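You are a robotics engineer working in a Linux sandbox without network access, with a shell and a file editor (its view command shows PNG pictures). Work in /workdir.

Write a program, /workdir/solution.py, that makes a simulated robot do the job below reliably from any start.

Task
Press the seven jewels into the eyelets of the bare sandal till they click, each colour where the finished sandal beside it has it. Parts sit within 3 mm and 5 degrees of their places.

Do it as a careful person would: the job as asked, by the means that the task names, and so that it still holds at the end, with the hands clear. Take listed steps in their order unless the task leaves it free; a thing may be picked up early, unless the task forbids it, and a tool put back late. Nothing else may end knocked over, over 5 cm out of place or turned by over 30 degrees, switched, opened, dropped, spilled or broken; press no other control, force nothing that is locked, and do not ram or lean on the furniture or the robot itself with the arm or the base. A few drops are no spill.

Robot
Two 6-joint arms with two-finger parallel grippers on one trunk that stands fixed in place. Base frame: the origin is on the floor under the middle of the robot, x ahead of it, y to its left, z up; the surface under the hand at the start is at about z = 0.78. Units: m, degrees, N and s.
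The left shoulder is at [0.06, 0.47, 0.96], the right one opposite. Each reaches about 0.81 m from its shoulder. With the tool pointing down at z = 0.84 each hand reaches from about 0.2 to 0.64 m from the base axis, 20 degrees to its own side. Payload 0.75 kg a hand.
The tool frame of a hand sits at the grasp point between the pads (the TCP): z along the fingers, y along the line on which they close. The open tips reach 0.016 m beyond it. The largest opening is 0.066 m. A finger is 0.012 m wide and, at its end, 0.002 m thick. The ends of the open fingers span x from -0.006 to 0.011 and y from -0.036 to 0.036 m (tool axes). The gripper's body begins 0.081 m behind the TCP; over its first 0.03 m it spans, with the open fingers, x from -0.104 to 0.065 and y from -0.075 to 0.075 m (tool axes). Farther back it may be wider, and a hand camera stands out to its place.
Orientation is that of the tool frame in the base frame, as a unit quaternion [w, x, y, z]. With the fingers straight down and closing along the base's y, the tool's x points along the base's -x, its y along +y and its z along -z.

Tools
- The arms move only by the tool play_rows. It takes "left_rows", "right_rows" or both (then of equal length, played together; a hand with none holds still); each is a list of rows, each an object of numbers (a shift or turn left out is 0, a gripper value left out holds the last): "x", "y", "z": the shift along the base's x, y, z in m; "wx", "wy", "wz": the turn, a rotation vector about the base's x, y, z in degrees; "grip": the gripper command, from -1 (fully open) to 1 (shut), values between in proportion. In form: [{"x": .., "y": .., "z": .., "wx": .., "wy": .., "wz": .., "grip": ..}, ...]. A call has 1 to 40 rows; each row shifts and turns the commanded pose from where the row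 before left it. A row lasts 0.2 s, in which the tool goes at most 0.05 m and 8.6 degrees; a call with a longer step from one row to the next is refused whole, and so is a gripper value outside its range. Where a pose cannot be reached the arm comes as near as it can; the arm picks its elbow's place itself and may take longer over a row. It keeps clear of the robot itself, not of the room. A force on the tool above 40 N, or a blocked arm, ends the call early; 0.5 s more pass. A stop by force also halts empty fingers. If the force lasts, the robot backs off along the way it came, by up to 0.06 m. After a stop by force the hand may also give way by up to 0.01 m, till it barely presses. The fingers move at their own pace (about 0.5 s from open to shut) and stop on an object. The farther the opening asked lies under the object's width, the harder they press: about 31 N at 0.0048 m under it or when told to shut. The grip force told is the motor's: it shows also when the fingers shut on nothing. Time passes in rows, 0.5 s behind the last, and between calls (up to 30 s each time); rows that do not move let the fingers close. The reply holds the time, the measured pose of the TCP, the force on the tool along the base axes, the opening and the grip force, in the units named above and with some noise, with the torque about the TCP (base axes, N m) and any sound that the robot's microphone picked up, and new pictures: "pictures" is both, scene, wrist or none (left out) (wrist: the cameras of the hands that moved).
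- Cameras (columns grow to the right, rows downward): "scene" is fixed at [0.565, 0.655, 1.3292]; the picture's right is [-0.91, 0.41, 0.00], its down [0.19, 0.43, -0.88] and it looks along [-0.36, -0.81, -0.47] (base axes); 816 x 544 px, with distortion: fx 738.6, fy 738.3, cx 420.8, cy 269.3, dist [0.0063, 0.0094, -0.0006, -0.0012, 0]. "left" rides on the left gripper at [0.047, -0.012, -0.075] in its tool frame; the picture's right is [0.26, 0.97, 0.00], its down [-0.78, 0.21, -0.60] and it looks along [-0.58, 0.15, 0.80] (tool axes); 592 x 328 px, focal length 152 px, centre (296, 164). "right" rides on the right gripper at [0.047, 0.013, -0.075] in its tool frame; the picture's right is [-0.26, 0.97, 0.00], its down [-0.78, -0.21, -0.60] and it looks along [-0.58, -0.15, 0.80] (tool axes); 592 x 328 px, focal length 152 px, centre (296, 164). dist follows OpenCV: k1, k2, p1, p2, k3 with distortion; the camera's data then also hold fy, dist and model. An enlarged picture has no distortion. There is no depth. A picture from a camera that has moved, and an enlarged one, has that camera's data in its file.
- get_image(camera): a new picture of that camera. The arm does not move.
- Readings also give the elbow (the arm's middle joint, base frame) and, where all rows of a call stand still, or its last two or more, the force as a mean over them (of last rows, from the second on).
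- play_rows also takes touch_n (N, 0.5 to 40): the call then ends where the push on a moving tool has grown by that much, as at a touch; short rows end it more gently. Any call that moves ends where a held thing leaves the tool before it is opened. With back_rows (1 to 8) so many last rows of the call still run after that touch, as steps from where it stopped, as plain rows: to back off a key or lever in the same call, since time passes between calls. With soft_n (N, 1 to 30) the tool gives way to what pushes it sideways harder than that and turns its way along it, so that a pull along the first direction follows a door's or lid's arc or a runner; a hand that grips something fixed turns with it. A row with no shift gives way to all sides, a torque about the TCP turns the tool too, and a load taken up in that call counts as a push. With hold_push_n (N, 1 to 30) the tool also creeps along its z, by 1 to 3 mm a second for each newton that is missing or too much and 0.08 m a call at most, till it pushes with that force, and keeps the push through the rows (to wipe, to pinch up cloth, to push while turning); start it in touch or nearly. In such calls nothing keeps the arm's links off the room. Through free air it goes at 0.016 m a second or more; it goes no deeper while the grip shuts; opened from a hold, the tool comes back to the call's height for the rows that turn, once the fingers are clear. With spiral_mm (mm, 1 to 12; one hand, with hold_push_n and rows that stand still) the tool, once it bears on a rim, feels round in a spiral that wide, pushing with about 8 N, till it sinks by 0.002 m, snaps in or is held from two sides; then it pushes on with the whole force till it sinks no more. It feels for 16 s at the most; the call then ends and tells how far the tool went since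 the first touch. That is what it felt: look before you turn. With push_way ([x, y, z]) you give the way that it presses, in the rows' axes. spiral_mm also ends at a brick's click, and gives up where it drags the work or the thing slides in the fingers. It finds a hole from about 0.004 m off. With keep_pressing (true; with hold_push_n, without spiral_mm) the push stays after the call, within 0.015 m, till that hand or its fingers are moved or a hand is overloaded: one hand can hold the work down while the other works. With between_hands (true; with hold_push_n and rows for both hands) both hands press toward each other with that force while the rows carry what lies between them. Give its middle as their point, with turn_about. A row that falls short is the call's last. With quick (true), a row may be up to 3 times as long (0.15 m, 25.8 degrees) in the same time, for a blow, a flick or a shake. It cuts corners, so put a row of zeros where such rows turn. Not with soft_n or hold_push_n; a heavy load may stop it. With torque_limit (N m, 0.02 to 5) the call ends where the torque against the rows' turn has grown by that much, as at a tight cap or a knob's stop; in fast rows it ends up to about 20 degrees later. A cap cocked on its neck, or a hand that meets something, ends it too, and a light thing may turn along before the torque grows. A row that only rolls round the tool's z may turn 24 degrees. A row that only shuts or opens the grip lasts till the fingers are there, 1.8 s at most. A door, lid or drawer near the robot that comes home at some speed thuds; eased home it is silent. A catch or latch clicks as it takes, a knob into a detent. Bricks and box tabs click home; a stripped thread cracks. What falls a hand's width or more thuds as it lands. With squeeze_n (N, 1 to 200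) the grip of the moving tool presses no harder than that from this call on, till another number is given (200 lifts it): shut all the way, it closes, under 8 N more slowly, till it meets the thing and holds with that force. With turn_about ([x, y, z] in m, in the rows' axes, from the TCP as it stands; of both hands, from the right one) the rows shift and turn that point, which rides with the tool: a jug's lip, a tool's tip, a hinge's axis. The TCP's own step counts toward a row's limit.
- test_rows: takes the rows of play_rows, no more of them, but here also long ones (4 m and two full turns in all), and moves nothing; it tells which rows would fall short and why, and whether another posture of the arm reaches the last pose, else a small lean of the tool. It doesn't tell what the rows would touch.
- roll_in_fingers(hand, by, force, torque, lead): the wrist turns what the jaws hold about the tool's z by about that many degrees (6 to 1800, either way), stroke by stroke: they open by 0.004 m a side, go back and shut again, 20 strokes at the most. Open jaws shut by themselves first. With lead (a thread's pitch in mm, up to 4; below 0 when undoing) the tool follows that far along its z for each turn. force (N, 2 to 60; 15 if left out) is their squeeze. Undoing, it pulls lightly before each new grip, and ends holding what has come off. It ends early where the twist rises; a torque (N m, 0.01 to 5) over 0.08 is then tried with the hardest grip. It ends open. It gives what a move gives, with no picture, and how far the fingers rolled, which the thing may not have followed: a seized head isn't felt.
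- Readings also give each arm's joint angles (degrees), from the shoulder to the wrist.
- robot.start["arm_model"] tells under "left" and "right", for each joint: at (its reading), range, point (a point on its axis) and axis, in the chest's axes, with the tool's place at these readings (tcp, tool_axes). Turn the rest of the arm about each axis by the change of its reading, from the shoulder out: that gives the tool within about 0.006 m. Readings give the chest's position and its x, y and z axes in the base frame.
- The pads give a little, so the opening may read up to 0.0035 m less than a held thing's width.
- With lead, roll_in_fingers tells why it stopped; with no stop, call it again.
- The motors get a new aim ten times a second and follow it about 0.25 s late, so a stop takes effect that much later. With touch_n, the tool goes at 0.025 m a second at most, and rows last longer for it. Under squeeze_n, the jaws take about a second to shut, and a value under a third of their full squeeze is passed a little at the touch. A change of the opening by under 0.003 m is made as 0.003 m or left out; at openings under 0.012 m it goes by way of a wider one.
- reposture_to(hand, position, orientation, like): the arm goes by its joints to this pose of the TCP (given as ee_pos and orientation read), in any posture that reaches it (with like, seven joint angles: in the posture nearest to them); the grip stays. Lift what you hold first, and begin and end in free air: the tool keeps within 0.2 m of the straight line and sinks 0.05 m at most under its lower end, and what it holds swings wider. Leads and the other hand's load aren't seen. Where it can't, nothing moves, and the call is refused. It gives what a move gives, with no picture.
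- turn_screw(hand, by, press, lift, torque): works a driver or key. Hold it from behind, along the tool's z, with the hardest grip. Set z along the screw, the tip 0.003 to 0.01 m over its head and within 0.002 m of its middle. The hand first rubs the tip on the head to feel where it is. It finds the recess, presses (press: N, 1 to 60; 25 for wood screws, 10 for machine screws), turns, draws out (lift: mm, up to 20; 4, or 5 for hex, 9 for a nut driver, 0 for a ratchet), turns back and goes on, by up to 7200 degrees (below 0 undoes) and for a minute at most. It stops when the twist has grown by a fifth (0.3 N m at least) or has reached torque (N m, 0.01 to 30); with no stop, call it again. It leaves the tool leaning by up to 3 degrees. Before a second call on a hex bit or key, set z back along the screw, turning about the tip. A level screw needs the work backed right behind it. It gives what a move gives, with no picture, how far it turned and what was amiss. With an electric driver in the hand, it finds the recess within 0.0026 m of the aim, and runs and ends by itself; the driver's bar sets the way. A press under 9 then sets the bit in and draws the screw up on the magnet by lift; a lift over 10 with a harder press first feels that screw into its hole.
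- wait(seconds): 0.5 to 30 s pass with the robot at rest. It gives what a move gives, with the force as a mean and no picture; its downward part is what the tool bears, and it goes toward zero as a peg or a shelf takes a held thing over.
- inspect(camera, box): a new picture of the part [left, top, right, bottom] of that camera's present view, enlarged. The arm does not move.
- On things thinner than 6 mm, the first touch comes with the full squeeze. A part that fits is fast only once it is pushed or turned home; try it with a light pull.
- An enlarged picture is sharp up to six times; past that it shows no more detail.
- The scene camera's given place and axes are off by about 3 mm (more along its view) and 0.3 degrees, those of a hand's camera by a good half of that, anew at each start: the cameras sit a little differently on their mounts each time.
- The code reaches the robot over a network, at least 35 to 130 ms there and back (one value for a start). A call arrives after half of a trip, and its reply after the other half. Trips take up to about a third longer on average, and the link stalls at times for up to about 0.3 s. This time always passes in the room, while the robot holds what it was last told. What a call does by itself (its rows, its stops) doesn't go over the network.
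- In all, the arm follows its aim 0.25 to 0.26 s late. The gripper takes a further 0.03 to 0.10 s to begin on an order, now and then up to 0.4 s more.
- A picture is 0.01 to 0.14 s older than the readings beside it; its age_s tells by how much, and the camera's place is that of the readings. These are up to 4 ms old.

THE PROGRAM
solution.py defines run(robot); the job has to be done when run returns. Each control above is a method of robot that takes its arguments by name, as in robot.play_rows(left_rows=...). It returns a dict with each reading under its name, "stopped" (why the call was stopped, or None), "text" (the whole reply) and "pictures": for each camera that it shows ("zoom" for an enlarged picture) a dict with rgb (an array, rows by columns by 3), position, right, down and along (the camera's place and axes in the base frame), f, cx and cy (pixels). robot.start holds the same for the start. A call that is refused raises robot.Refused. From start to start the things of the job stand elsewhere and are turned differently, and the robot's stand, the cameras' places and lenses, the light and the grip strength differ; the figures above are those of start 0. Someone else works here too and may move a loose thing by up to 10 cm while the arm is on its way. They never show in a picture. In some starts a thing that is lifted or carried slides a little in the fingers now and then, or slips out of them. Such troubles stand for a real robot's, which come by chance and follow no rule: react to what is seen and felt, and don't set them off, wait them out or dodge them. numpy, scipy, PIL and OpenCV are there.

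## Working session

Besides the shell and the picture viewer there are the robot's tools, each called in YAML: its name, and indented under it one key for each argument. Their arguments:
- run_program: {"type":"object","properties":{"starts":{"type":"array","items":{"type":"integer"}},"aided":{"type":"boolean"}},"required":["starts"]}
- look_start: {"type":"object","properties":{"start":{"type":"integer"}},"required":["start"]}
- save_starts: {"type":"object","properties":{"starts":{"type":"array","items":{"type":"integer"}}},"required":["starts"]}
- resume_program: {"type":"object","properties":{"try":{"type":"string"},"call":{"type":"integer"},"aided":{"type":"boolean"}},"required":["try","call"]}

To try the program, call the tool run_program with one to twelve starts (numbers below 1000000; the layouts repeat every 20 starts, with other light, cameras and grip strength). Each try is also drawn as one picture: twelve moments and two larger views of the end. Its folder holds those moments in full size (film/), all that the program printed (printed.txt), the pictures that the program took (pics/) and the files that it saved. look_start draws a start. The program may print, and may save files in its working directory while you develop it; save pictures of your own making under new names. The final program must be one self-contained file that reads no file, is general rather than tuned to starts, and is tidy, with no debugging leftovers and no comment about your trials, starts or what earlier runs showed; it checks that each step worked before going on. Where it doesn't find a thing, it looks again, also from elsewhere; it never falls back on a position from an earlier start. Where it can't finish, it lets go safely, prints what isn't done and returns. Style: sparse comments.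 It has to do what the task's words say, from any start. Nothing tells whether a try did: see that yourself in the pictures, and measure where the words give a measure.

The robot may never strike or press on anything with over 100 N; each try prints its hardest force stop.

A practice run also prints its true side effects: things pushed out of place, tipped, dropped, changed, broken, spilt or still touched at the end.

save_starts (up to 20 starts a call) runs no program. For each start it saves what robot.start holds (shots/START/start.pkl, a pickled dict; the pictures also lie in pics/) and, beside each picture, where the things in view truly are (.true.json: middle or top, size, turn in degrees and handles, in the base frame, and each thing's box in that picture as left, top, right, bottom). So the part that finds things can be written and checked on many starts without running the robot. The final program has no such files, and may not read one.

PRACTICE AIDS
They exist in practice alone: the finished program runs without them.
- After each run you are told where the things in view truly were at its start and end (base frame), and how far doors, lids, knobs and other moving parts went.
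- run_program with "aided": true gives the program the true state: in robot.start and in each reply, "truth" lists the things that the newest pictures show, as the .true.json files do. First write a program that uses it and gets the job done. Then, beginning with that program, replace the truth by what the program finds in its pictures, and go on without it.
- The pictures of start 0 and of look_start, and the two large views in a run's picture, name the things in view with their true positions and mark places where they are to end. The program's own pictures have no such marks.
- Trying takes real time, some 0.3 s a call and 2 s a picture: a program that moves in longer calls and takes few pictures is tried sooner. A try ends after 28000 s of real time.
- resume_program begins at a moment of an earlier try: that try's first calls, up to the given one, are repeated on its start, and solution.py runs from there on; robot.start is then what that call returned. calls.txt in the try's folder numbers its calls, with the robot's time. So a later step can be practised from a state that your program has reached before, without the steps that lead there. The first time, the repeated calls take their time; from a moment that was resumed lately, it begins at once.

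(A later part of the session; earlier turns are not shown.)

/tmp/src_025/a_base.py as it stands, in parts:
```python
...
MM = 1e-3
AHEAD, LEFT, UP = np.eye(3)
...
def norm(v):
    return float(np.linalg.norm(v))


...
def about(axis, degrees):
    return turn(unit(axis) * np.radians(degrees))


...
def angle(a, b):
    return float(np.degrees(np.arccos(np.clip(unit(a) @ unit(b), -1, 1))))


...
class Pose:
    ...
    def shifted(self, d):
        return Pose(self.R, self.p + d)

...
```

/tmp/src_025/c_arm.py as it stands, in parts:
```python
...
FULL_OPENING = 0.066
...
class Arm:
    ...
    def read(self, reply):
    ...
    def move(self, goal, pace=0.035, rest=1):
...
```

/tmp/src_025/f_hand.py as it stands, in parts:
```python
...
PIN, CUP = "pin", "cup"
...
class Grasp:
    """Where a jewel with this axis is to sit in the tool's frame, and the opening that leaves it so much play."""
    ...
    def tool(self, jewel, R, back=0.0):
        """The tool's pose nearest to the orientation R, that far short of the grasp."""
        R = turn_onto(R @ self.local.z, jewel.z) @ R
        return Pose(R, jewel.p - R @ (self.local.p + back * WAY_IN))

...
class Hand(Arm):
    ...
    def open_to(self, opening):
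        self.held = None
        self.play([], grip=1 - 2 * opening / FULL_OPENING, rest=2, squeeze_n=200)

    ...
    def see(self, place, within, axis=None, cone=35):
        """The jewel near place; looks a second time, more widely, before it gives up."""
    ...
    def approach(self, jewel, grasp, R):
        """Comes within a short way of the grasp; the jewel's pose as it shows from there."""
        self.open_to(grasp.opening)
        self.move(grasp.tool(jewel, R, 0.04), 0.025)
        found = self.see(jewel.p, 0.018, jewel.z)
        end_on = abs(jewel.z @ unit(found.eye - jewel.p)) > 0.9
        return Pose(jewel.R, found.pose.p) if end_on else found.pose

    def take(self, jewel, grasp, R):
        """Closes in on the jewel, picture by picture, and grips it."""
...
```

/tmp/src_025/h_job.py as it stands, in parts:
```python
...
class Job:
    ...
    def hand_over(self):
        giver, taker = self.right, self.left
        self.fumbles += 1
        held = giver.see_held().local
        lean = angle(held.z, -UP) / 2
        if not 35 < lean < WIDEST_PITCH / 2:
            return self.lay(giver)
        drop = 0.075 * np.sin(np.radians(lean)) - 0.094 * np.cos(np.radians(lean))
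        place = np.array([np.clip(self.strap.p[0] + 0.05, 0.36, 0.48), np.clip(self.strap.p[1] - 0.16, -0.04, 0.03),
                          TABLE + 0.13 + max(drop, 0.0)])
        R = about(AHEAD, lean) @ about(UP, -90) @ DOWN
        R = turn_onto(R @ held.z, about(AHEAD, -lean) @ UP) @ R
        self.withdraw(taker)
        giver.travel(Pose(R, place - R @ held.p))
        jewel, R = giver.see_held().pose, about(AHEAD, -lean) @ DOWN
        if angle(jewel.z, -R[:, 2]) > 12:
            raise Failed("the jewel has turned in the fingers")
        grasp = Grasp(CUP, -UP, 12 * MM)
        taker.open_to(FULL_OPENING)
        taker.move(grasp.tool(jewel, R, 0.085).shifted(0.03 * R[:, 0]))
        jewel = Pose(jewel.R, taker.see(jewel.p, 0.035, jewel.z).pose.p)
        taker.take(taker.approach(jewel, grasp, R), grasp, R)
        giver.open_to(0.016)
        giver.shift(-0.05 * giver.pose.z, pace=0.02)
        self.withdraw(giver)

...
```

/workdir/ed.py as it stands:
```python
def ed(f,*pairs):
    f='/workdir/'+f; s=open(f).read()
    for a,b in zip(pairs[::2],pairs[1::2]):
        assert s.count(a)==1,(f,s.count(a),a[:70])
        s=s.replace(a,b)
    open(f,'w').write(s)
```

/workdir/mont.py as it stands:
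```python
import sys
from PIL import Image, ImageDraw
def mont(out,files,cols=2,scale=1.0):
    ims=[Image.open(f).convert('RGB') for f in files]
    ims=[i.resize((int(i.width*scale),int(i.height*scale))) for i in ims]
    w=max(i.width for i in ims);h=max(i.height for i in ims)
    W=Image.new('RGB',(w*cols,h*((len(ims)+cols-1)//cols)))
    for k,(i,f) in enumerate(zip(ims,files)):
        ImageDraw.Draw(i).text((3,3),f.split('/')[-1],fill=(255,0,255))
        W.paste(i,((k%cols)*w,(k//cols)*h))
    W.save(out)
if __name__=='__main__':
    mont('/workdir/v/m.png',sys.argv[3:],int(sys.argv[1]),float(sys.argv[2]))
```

```bash
cd /workdir && grep -v "spot \[" runs/026_start111/log.txt | cut -c1-190 | head -90
```

```text
   3    3.4   calib 0.8 [-4.6 -1.2 -0. ]
   6    7.5   calib 0.69 [-0.3 -0.2  1.6]
   6    7.5 STUDY_SANDALS
   6    7.5 SEEK_STRAP
   8   10.9   n0 guesses [400. 170. 849.] [(array([496.2, 255.8, 849. ]), 0.49), (array([370.2, 258.8, 849. ]), -0.41), (array([422.8, 237.8, 849. ]), -0.06), (array([563.9, 238.4, 821.9]), 
   9   10.9   n1 strap s0.43 [489.4 250.  864.2] [-2.11 -0.41 -2.37] ooooooo
  10   10.9   n2 strap s0.95 [369.9 258.2 850.1] [-2.87  1.79 -2.61] ooooooo
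  10   10.9   bare ooooooo
  10   10.9   lean left [3.35 0.46 0.  ]
  10   10.9 SEEK_STRAP
  12   14.0   n3 guesses [457.4 269.7 849. ] [(array([501.2, 268.4, 849. ]), 0.47), (array([375.2, 272.9, 849. ]), 0.0), (array([539.5, 241.5, 877.4]), 0.14), (array([430.4, 279.7, 877.4]), 
  13   14.0   n4 strap s0.86 [498.7 267.2 851.5] [ 0.72 -0.44 -2.54] xxxxxxx
  13   14.0   bare xxxxxxx
  13   14.0   lean left [2.51 0.56 0.  ]
  14   14.0   tones [[218, 89, 94], [248, 254, 254], [245, 254, 252], [87, 201, 130], [82, 198, 125], [84, 124, 235], [84, 124, 237]]
  15   17.9 FETCH
  18   22.1   n5 board s0.97 [464.8 158.5 802.8] [ 2.08 -2.14 -5.32]
  18   22.1   lean right [0.51 2.94 0.  ]
  18   22.1   n6 survey [402.2 -36.8 795. ]
  18   22.1 PICK right
  21   29.7   n7 jewel s0.89 fit0.92 at [ 373.  -118.1  782.3] tilt 91 local [-31.1  -3.7 126.1] [-0.68 -0.73  0.01] tone [134.  53.  38.]
  22   29.7   n8 board s0.59 [457.  148.6 790.5] [-0.03  0.12 -4.62]
  22   29.7   plan cost 9 tight 0 walls []
  23   35.2  take right pin 102 skew 0 open 15 tilt 11 want [17.5  0.  13.1] q [ 55.  38.  86. -13.  59. -71.]
  26   38.5   n9 jewel s0.85 fit0.86 at [ 369.2 -113.2  786. ] tilt 92 local [18.7 -3.6 47.8] [ 0.97 -0.03  0.23] tone [114.  37.  31.]
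  28   40.4   n10 jewel s0.87 fit0.89 at [ 369.  -113.4  786.7] tilt 92 local [20.5 -0.2 32.6] [0.98 0.   0.19] tone [123.  39.  31.]
  30   42.9   n11 jewel s0.85 fit0.87 at [ 369.3 -113.2  787. ] tilt 92 local [18.3 -1.4 20.3] [ 0.98 -0.01  0.21] tone [144.  45.  39.]
  32   45.2   n12 jewel s0.79 fit0.83 at [ 369.1 -113.   787. ] tilt 92 local [16.8 -0.4 12.8] [0.98 0.   0.2 ] tone [148.  44.  38.]
  32   45.2   misfit 0.44 
  33   46.8   gap 2.2
  35   48.4   n13 jewel s0.80 fit0.82 at [ 368.9 -112.8  786.7] tilt 92 local [16.7  0.7 13. ] [0.98 0.   0.21] tone [150.  44.  38.]
  35   48.4   gap 2.2
  37   50.3   n14 jewel s0.80 fit0.82 at [ 368.9 -112.8  786.6] tilt 92 local [16.7  0.7 13. ] [ 0.98 -0.    0.21] tone [145.  42.  37.]
  37   50.3   gap 2.2
  39   52.3   n15 jewel s0.78 fit0.81 at [ 368.9 -112.9  786.6] tilt 92 local [16.7  0.6 13. ] [0.98 0.   0.21] tone [143.  41.  37.]
  39   52.3   gap 2.2
  41   54.1   n16 jewel s0.79 fit0.81 at [ 369.1 -113.1  786.7] tilt 92 local [16.7  0.6 12.9] [0.98 0.01 0.21] tone [162.  47.  43.]
  42   56.0    right grip 1 {'squeeze_n': 6} w 4.4 F [-0.53  0.11  3.53] [ 358.4 -102.6  796.5]
  43   57.4    right grip 1 {'squeeze_n': 200} w 3.6 F [1.24 2.36 4.86] [ 358.5 -102.5  796.5]
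  45   61.0 HAND_OVER
  46   61.0   n17 jewel s0.88 fit0.89 at [ 370.4 -119.6  811.4] tilt 91 local [17.  -0.3 12.3] [ 0.98 -0.01  0.19] tone [138.  50.  42.]
  50   73.9   n18 jewel s0.86 fit0.86 at [426.4  31.4 902. ] tilt 55 local [16.5 -0.5 14.9] [ 0.97 -0.01  0.24] tone [208. 101.  92.]
  53   78.6   n19 jewel s0.83 fit0.87 at [437.4  25.4 914.5] tilt 63 local [-24.3 -20.6  91.4] [ 0.31  0.13 -0.94] tone [229.  89.  98.]
  53   78.6  take left cup 0 skew -0 open 28 tilt 51 want [ 3.5  0.  14. ] q [ 35.  32.  88.  69.  47. -10.]
  56   82.1   n20 jewel s0.82 fit0.84 at [434.5  28.  913.1] tilt 53 local [11.7 -1.  50. ] [ 0.2  -0.05 -0.98] tone [252.  71.  88.]
  58   84.5   n21 jewel s0.91 fit0.93 at [434.9  28.  912. ] tilt 48 local [ 6.1  1.2 33.2] [ 0.3  -0.16 -0.94] tone [228.  61.  78.]
  58   84.5 FAILED the jewel lies otherwise than it seemed
  58   84.5 BACK_OFF
  59   86.8 HAND_OVER
  60   86.8   n22 jewel s0.86 fit0.87 at [426.1  31.2 900.4] tilt 54 local [16.7 -0.5 14.7] [ 0.97 -0.    0.22] tone [203.  93.  87.]
  64   93.8   n23 jewel s0.87 fit0.87 at [428.1  31.1 911.9] tilt 53 local [16.6 -0.4 14.6] [ 0.97 -0.02  0.25] tone [202.  89.  86.]
  67   98.4   n24 jewel s0.72 fit0.75 at [436.2  29.6 927.5] tilt 48 local [-21.8 -19.3  87.1] [ 0.17 -0.1  -0.98] tone [234.  94. 101.]
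  67   98.4  take left cup 0 skew -0 open 28 tilt 51 want [ 3.5  0.  14. ] q [36. 29. 88. 64. 46. -5.]
  70  101.8   n25 jewel s0.86 fit0.88 at [435.8  28.4 926.5] tilt 54 local [ 9.1 -3.9 53.3] [ 0.23  0.01 -0.97] tone [238.  70.  86.]
  72  104.2   n26 jewel s0.90 fit0.92 at [436.4  27.5 925.7] tilt 55 local [ 7.   1.3 33.9] [ 0.34 -0.02 -0.94] tone [250.  69.  87.]
  72  104.2 FAILED the jewel lies otherwise than it seemed
  72  104.2 BACK_OFF
  73  106.4 HAND_OVER
  74  106.4   n27 jewel s0.86 fit0.86 at [428.5  29.9 914.8] tilt 53 local [16.9 -0.3 13.7] [ 0.97 -0.01  0.25] tone [208.  82.  83.]
  77  111.5   n28 jewel s0.86 fit0.87 at [429.1  29.9 914.2] tilt 52 local [16.8 -0.3 13.9] [ 0.97 -0.02  0.26] tone [202.  87.  82.]
  80  116.3   n29 jewel s0.76 fit0.79 at [437.3  27.2 927.9] tilt 45 local [-19.8 -17.8  88.4] [ 0.18 -0.13 -0.97] tone [233.  94. 100.]
  80  116.3  take left cup 0 skew -0 open 28 tilt 52 want [ 3.5  0.  14. ] q [36. 29. 87. 62. 46. -3.]
  83  119.6   n30 jewel s0.85 fit0.87 at [436.3  27.6 927.9] tilt 54 local [ 7.  -2.9 50.8] [ 0.26  0.   -0.97] tone [247.  74.  91.]
  85  122.0   n31 jewel s0.92 fit0.93 at [436.5  27.4 927.7] tilt 56 local [ 6.1  0.4 33.4] [ 0.38  0.01 -0.93] tone [241.  66.  84.]
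  85  122.0 FAILED the jewel lies otherwise than it seemed
  85  122.0 BACK_OFF
  86  124.3 LAY right
  87  124.3   n32 jewel s0.84 fit0.85 at [428.6  29.9 915.8] tilt 52 local [16.8 -0.3 13.9] [ 0.97 -0.02  0.25] tone [189.  79.  76.]
  87  124.3   laying cost 6 tooltilt 15 jeweltilt 90
  95  142.3   touched [-0.1 -0.1  0.9] F [ 6.1  4.2 -0.1]
  98  146.9 FINISH
```

```bash
cd /workdir && python3 mont.py 3 1.0 runs/026_start111/n0{19,20,21,24,25,26,29,30,31}.jpg && python3 - <<'E'
import glob,re
for d in sorted(glob.glob('runs/02[34]_start*/log.txt')):
    L=open(d).read().split('\n'); out=[]
    for i,l in enumerate(L):
        if 'take left cup 0 ' in l:
            js=[x for x in L[i-1:i+6] if ' jewel s' in x][:4]
            out.append(' '.join('%5.2f,%5.2f'%tuple(map(float,re.findall(r'\[([^\]]*)\]',x)[2].split()[:2])) for x in js))
    print(d[5:17],' | '.join(out[:3]))
E
```

```text
023_start19/  0.01, 0.01 -0.07,-0.03 -0.00,-0.00  0.00, 0.01 | -0.00, 0.02 -0.00, 0.00 -0.08,-0.05  0.00, 0.00 |  0.00, 0.01  0.01, 0.01 -0.07,-0.06 -0.01, 0.00
023_start21/  0.01, 0.01  0.00, 0.00 -0.10,-0.02  0.00, 0.00 | -0.01, 0.01  0.00, 0.01 -0.05,-0.03 -0.00, 0.00 | -0.00, 0.02  0.00, 0.00 -0.09,-0.06  0.00,-0.00
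023_start24/  0.26, 0.11  0.29, 0.07 -0.28,-0.13  0.01,-0.00 |  0.28, 0.11  0.29, 0.05 -0.27,-0.13 -0.00,-0.00 |  0.11,-0.01  0.11,-0.06 -0.06, 0.01 -0.00, 0.00
023_start26/  0.35, 0.07  0.00, 0.00  0.11, 0.02  0.00, 0.00 |  0.34, 0.06  0.29, 0.06 -0.22,-0.02 -0.00,-0.00 |  0.14, 0.05  0.31,-0.00 -0.21, 0.04 -0.00, 0.01
023_start27/  0.09,-0.01  0.08,-0.00  0.00, 0.00 -0.00, 0.00 |  0.00, 0.02  0.02,-0.07 -0.00, 0.00 -0.00, 0.01 |  0.13, 0.04  0.08,-0.00 -0.00,-0.00 -0.00,-0.00
023_start30/ -0.13,-0.08 -0.13,-0.06 -0.00,-0.00  0.00, 0.00 | -0.01, 0.01  0.00, 0.01 -0.10,-0.01 -0.01,-0.00 | -0.14,-0.05 -0.12,-0.05  0.00,-0.00 -0.00,-0.00
023_start31/  0.18,-0.16  0.20,-0.12 -0.06, 0.01 -0.00, 0.00 |  0.37, 0.14  0.32, 0.02 -0.18,-0.14  0.00, 0.00 |  0.22,-0.02  0.22,-0.05  0.00, 0.00  0.00, 0.00
023_start33/  0.22, 0.06  0.01, 0.01 -0.08,-0.10  0.01,-0.00 |  0.21, 0.04 -0.08,-0.11  0.01, 0.00  0.00, 0.00 | -0.00, 0.01  0.00, 0.01  0.00,-0.00 -0.01,-0.00
023_start34/  0.00, 0.00 -0.00, 0.01 -0.04,-0.04  0.00, 0.00 | -0.06,-0.09  0.30, 0.07 -0.30,-0.11 | -0.09,-0.12 -0.00, 0.01 -0.05,-0.07 -0.00, 0.00
023_start35/  0.06,-0.02  0.00, 0.01  0.01,-0.06 -0.00,-0.00 |  0.26, 0.15  0.24, 0.06 -0.23,-0.14  0.00, 0.01 |  0.26, 0.14  0.24, 0.09 -0.24,-0.20  0.01, 0.01
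023_start36/  0.00, 0.01  0.00, 0.01 -0.00, 0.00 -0.00,-0.00 |  0.15,-0.05 -0.00, 0.01 -0.05,-0.14  0.00,-0.01 |  0.17,-0.07  0.25, 0.07 -0.30,-0.17
023_start37/  0.38, 0.13  0.26, 0.06 -0.20,-0.13 -0.00,-0.01 |  0.55,-0.13  0.21,-0.08 -0.15, 0.05 -0.00,-0.00 |  0.38, 0.11  0.29, 0.06 -0.20,-0.03 -0.01,-0.00
024_start20/  0.10, 0.01  0.06,-0.06  0.05,-0.04  0.00,-0.00 |  0.30, 0.03  0.27, 0.09  0.01,-0.11  0.01,-0.00 |  0.30, 0.07  0.29, 0.08  0.01,-0.10 -0.00,-0.00
024_start22/ -0.20,-0.07 -0.18,-0.05 -0.17,-0.04 -0.00,-0.00 | -0.16, 0.09 -0.14, 0.06 -0.14, 0.05 -0.00,-0.01 | -0.19,-0.08 -0.17,-0.00 -0.15,-0.03 -0.00, 0.00
024_start23/  0.30, 0.11  0.00, 0.01 -0.00, 0.00 -0.00, 0.00 | -0.00, 0.02  0.00, 0.01  0.00, 0.00 -0.00,-0.00 | -0.00, 0.01 -0.00, 0.00  0.00, 0.01 -0.00, 0.01
024_start25/  0.29, 0.06  0.29, 0.06  0.07, 0.01 -0.00,-0.00 |  0.28,-0.00  0.10, 0.04  0.07,-0.01  0.00,-0.00 |  0.28, 0.05  0.31, 0.01  0.09,-0.01 -0.00, 0.00
024_start28/  0.23, 0.07  0.30, 0.08  0.01,-0.00  0.01, 0.01 | -0.00, 0.02 -0.00,-0.00 -0.05,-0.00  0.00,-0.00 | -0.00, 0.01  0.00, 0.01  0.01,-0.00 -0.00,-0.00
024_start29/ -0.10, 0.03  0.01, 0.02  0.01,-0.00 -0.06,-0.03 | -0.11, 0.04  0.01, 0.01 -0.06,-0.01  0.00,-0.00 |  0.06, 0.02  0.00, 0.01  0.00, 0.00  0.00,-0.00
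024_start32/ -0.07,-0.12 -0.06,-0.11 -0.07,-0.11  0.00, 0.00 | -0.00, 0.01  0.01, 0.00  0.00,-0.00 -0.02,-0.00 | -0.07,-0.09  0.00, 0.00 -0.04,-0.10  0.00,-0.00
024_start38/ -0.00, 0.01  0.00, 0.00 -0.10,-0.01 -0.00,-0.00 |  0.01, 0.01  0.00, 0.00 -0.08, 0.03 -0.01, 0.00 | -0.11,-0.06 -0.09,-0.03 -0.11,-0.03  0.00,-0.00
024_start39/  0.01, 0.01  0.01, 0.00 -0.08, 0.03 -0.00,-0.00 | -0.13,-0.09 -0.00, 0.01 -0.07,-0.06 -0.00, 0.00 | -0.10,-0.09  0.27, 0.08 -0.04,-0.05 -0.00,-0.00
024_start41/  0.01, 0.01  0.00, 0.00 -0.07,-0.01  0.00,-0.00 | -0.19,-0.05 -0.14,-0.05 -0.13,-0.06  0.00,-0.00 | -0.15,-0.04 -0.13,-0.05 -0.13,-0.07  0.00,-0.00
024_start44/  0.29, 0.11  0.27, 0.07  0.01,-0.10  0.00,-0.00 |  0.08,-0.02  0.06,-0.09  0.05,-0.08  0.00, 0.00 |  0.26, 0.10  0.26, 0.07 -0.02,-0.10  0.00,-0.00
024_start56/  0.21,-0.06 -0.01,-0.01  0.02,-0.05  0.01,-0.00 |  0.20,-0.01  0.27, 0.07 -0.04,-0.16  0.00,-0.00 |  0.22,-0.02  0.27, 0.08 -0.01,-0.13 -0.01, 0.05
```

View /workdir/v/m.png

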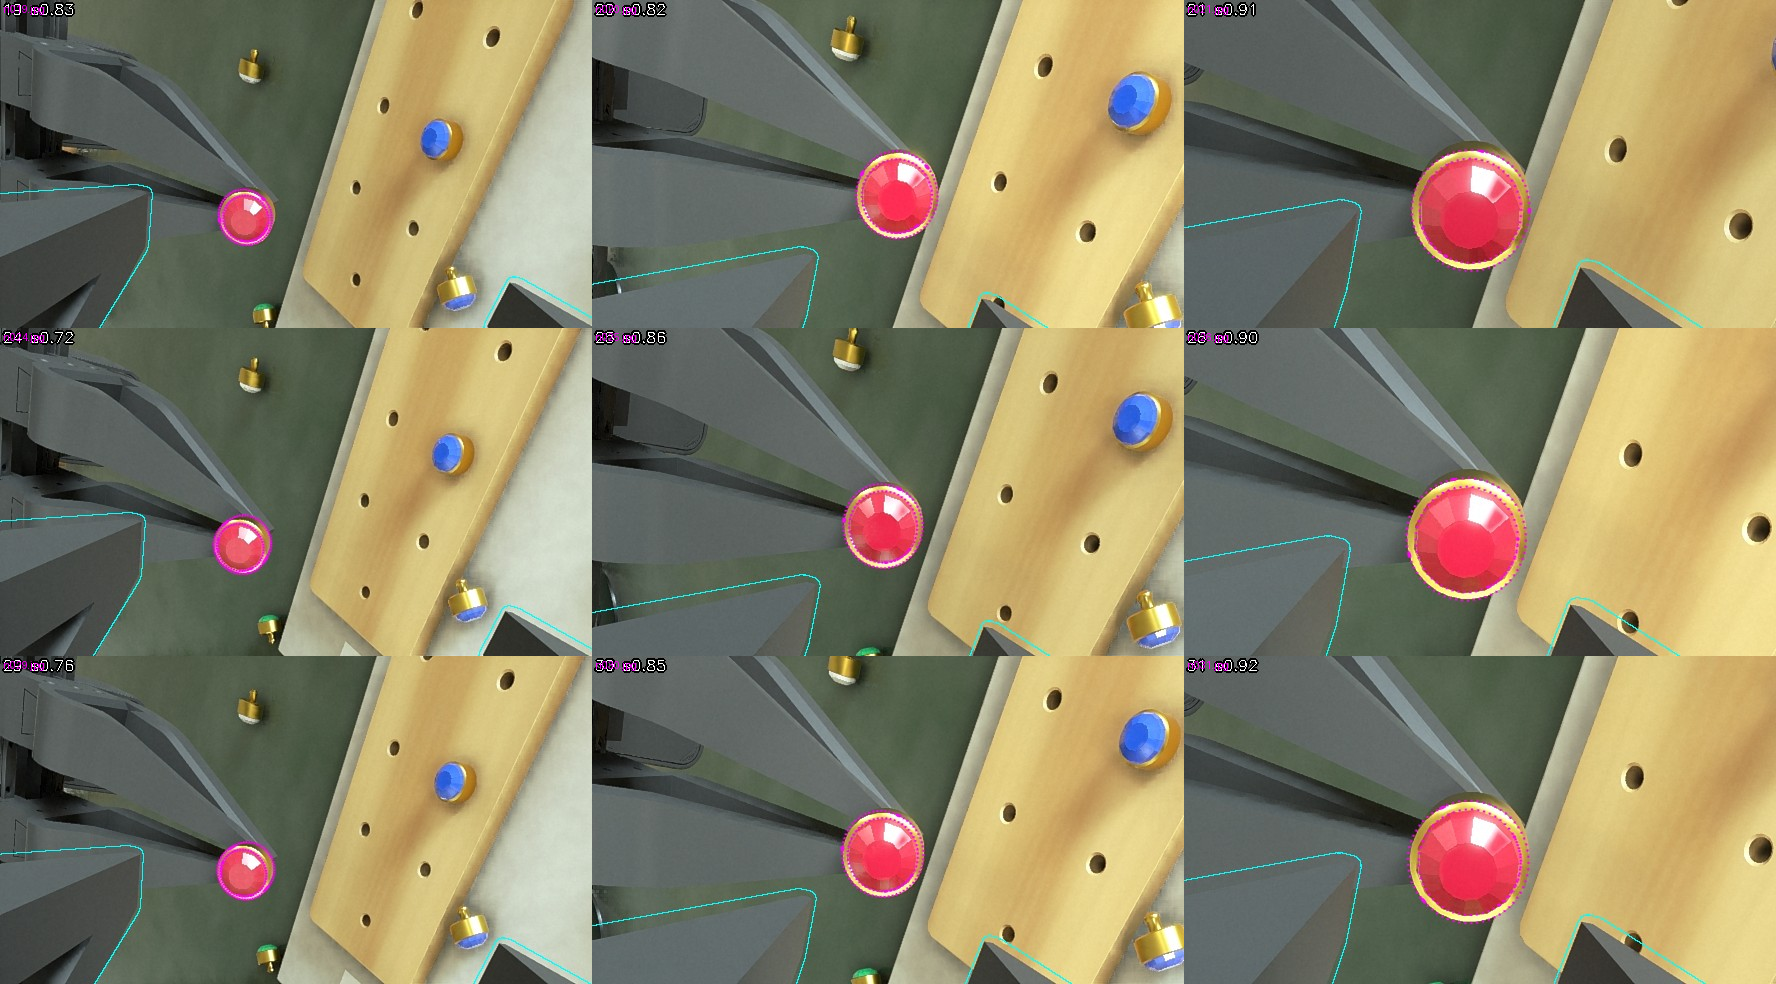

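```bash
cd /workdir && cat je.py | head -40; cat dev.py | head -40
```

```text
exec(open('dev.py').read())
import multiprocessing as mp
D=pickle.load(open('/tmp/ds.pkl','rb'))
import os
S=[k for k in D if k['step']=='PICK' and k['Jp'][2]<.83 and eval(os.environ.get('F','1'),dict(k=k,t=angle(k['JR'][:,2],UP)))][::int(sys.argv[1])]
old=len(sys.argv)>2
def one(k):
    if old: return k['JR'],k['Jp'],k['score'],0
    cv2.setNumThreads(1); t=time.process_time()
    J=find_jewel(kview(k),k['place'],k['within'],k['axis'],k['cone'])
    return J.pose.R,J.pose.p,J.score,time.process_time()-t
with mp.Pool(2) as p: R=p.map(one,S)
rows=[]
for k,(Rm,p,s,t) in zip(S,R):
    j=Pose(Rm,p); tilt=angle(j.z,UP); st=min((0,50,90,122,144,180),key=lambda a:abs(a-tilt))
    low=lowest(Pose(about(LEFT,st),p)) if st else p[2]-HALF_CUP
    rows.append((int(k['run']),k['local'][2],st,tilt-st,(low-TABLE)*1e3,s,t))
A=np.array(rows); pickle.dump((S,R,A),open('/tmp/je.pkl','wb'))
for name,sel in(('far',A[:,1]>75),('mid',(A[:,1]<75)&(A[:,1]>36)),('near',A[:,1]<36)):
    for nm,s2 in(('lying',A[:,2]==90),('up',A[:,2]==0),('down',A[:,2]>100)):
        a=A[sel&s2]
        if not len(a): continue
        e=a[:,4]-np.clip(np.round(a[:,4]/12),0,2)*12
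        print('%-4s %-5s n%3d  dz p10/50/90 %5.1f %5.1f %5.1f  |dz|>3.5: %2.0f%%  |dtilt| p50/90 %4.1f %4.1f  score p10/50 %.2f %.2f <.52: %d'%(name,nm,len(a),*np.percentile(e,[10,50,90]),100*np.mean(abs(e)>3.5),*np.percentile(abs(a[:,3]),[50,90]),*np.percentile(a[:,5],[10,50]),(a[:,5]<.52).sum()))
print('t',A[:,6].mean())
import glob,pickle,sys
for _f in sorted(glob.glob('/workdir/src/*.py')): exec(compile(open(_f).read(),_f,'exec'))
np.set_printoptions(precision=2,suppress=True,linewidth=200)
def qm(q): return Rotation.from_quat([q[1],q[2],q[3],q[0]]).as_matrix()
def mkview(p,pose=None): return View(p['rgb'],p['f'],(p['cx'],p['cy']),pose or pose_of_picture(p))
def draw(view,outline,pose,im=None,col=(255,0,255),k=1):
    im=np.clip(view.raw,0,255).astype(np.uint8).copy() if im is None else im
    X,T,w=outline(pose.inv()(view.pose.p))
    for u in view.project(pose(X)): cv2.circle(im,(int((u[0]*k-.5)*16),int((u[1]*k-.5)*16)),10,col,-1,cv2.LINE_AA,4)
    return im
def sheet(ims,cols,scale=1,out='/workdir/v/m.png'):
    h=max(i.shape[0] for i in ims);w=max(i.shape[1] for i in ims)
    W=np.zeros((h*((len(ims)+cols-1)//cols),w*cols,3),np.uint8)
    for k,i in enumerate(ims): W[k//cols*h:k//cols*h+i.shape[0],k%cols*w:k%cols*w+i.shape[1]]=np.clip(i if i.ndim==3 else i[...,None],0,255)
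    if scale!=1: W=cv2.resize(W,None,fx=scale,fy=scale,interpolation=cv2.INTER_AREA)
    cv2.imwrite(out,W[...,::-1])
def label(im,s,y=12):
    im=np.ascontiguousarray(im); cv2.putText(im,s,(2,y),0,0.42,(0,0,0),3); cv2.putText(im,s,(2,y),0,0.42,(255,255,255),1); return im
import json,time
def kview(k):
    v=View(cv2.imdecode(k['jpg'],1),k['f'],k['c'],Pose(k['R'],k['p'])); v.hidden=cv2.imdecode(k['hidden'],0); return v
def truth(s):
    T={(t['name'],tuple(t['centre'])):t for f in glob.glob(f'/workdir/shots/{s}/pics/*.true.json') for t in json.load(open(f))['things']}
    T=list(T.values())
    B=[t['centre'] for t in T if t['name']=='sandal board']+[np.add(t['centre'],[.062,-.07,-.03]) for t in T if t['name']=='bare sandal']+[np.add(t['centre'],[-.062,-.07,-.037]) for t in T if t['name']=='finished sandal']
    return np.array(B[0] if B else [.39,-.05,.792]),[t for t in T if 'jewel' in t['name']],T
```

```bash
cd /workdir && cat > eo.py <<'E'
import glob,pickle,re,sys,numpy as np,collections
def ang(a,b): return np.degrees(np.arccos(np.clip(abs(a@b)/np.linalg.norm(a)/np.linalg.norm(b),0,1)))
T=collections.defaultdict(list)
for d in sorted(sum([glob.glob('runs/%s_start*/'%r) for r in sys.argv[1:]],[])):
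    step={}; cur=''
    for l in open(d+'log.txt'):
        m=re.match(r'\s*\d+\s+[\d.]+ ([A-Z_]{3,})',l)
        if m and m[1]!='FAILED': cur=m[1]
        m=re.search(r' n(\d+) jewel',l)
        if m: step[int(m[1])]=cur
    for k in pickle.load(open(d+'keep.pkl','rb')):
        if k['kind']=='jewel' and k['axis'] is not None:
            s=k['p']-k['Jp']; f=k['JR'][:,2]
            T[step.get(k['n']),int(np.linalg.norm(s)*1e3//15*15)].append((ang(k['axis'],s),ang(f,s),ang(f,k['axis']),d[5:-1],k['n']))
for key in sorted(T,key=str):
    v=[x for x in T[key] if x[0]<40]
    if len(v)>3:
        e=[x for x in v if x[1]<10 and x[2]>10]
        print(key,len(v),'exp aslant %.0f'%np.median([x[0] for x in v]),'end-on hits',len(e),'dev>10:',sum(x[2]>10 for x in v),[x[3:] for x in e[:3]])
E
python3 eo.py 023 024 026
```

```text
('HAND_OVER', 105) 436 exp aslant 22 end-on hits 4 dev>10: 33 [('023_start30', 223), ('026_start111', 21), ('026_start111', 26)]
('HAND_OVER', 120) 162 exp aslant 19 end-on hits 39 dev>10: 48 [('023_start24', 18), ('023_start24', 26), ('023_start24', 80)]
('HAND_OVER', 135) 83 exp aslant 18 end-on hits 26 dev>10: 26 [('023_start24', 221), ('023_start26', 45), ('023_start26', 73)]
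('HAND_OVER', 165) 63 exp aslant 20 end-on hits 15 dev>10: 22 [('023_start26', 15), ('023_start26', 44), ('023_start26', 115)]
('HAND_OVER', 180) 111 exp aslant 18 end-on hits 49 dev>10: 62 [('023_start21', 301), ('023_start24', 79), ('023_start24', 105)]
('HAND_OVER', 195) 4 exp aslant 16 end-on hits 2 dev>10: 2 [('024_start56', 114), ('024_start56', 183)]
('HAND_OVER', 90) 262 exp aslant 28 end-on hits 0 dev>10: 0 []
('LAY', 90) 11 exp aslant 22 end-on hits 0 dev>10: 2 []
('PICK', 105) 20 exp aslant 28 end-on hits 0 dev>10: 0 []
('PICK', 120) 13 exp aslant 31 end-on hits 0 dev>10: 3 []
('PICK', 90) 22 exp aslant 24 end-on hits 0 dev>10: 0 []
('SET_JEWEL', 105) 13 exp aslant 27 end-on hits 0 dev>10: 0 []
('SET_JEWEL', 90) 335 exp aslant 27 end-on hits 0 dev>10: 0 []
```

```bash
cd /workdir && python3 - <<'E'
from ed import ed
ed('src/h_job.py',
'''        grasp = Grasp(CUP, -UP, 12 * MM)
        taker.open_to(FULL_OPENING)
        taker.move(grasp.tool(jewel, R, 0.085).shifted(0.03 * R[:, 0]))
        jewel = Pose(jewel.R, taker.see(jewel.p, 0.035, jewel.z).pose.p)
        taker.take(taker.approach(jewel, grasp, R), grasp, R)
''','''        # The taker first comes aslant, as the jewel's lean does not show end-on.
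        grasp, aslant = (Grasp(CUP, about(LEFT, tilt) @ -UP, 12 * MM) for tilt in (0, 18))
        taker.open_to(FULL_OPENING)
        taker.move(grasp.tool(jewel, R, 0.085).shifted(0.03 * R[:, 0]))
        jewel = Pose(jewel.R, taker.see(jewel.p, 0.035, jewel.z).pose.p)
        seen = taker.approach(jewel, aslant, R)
        taker.take(seen if angle(seen.z, jewel.z) < 20 else Pose(jewel.R, seen.p), grasp, R)
''')
E
python3 build.py x/dbg.py
```

```text
(no output)
```

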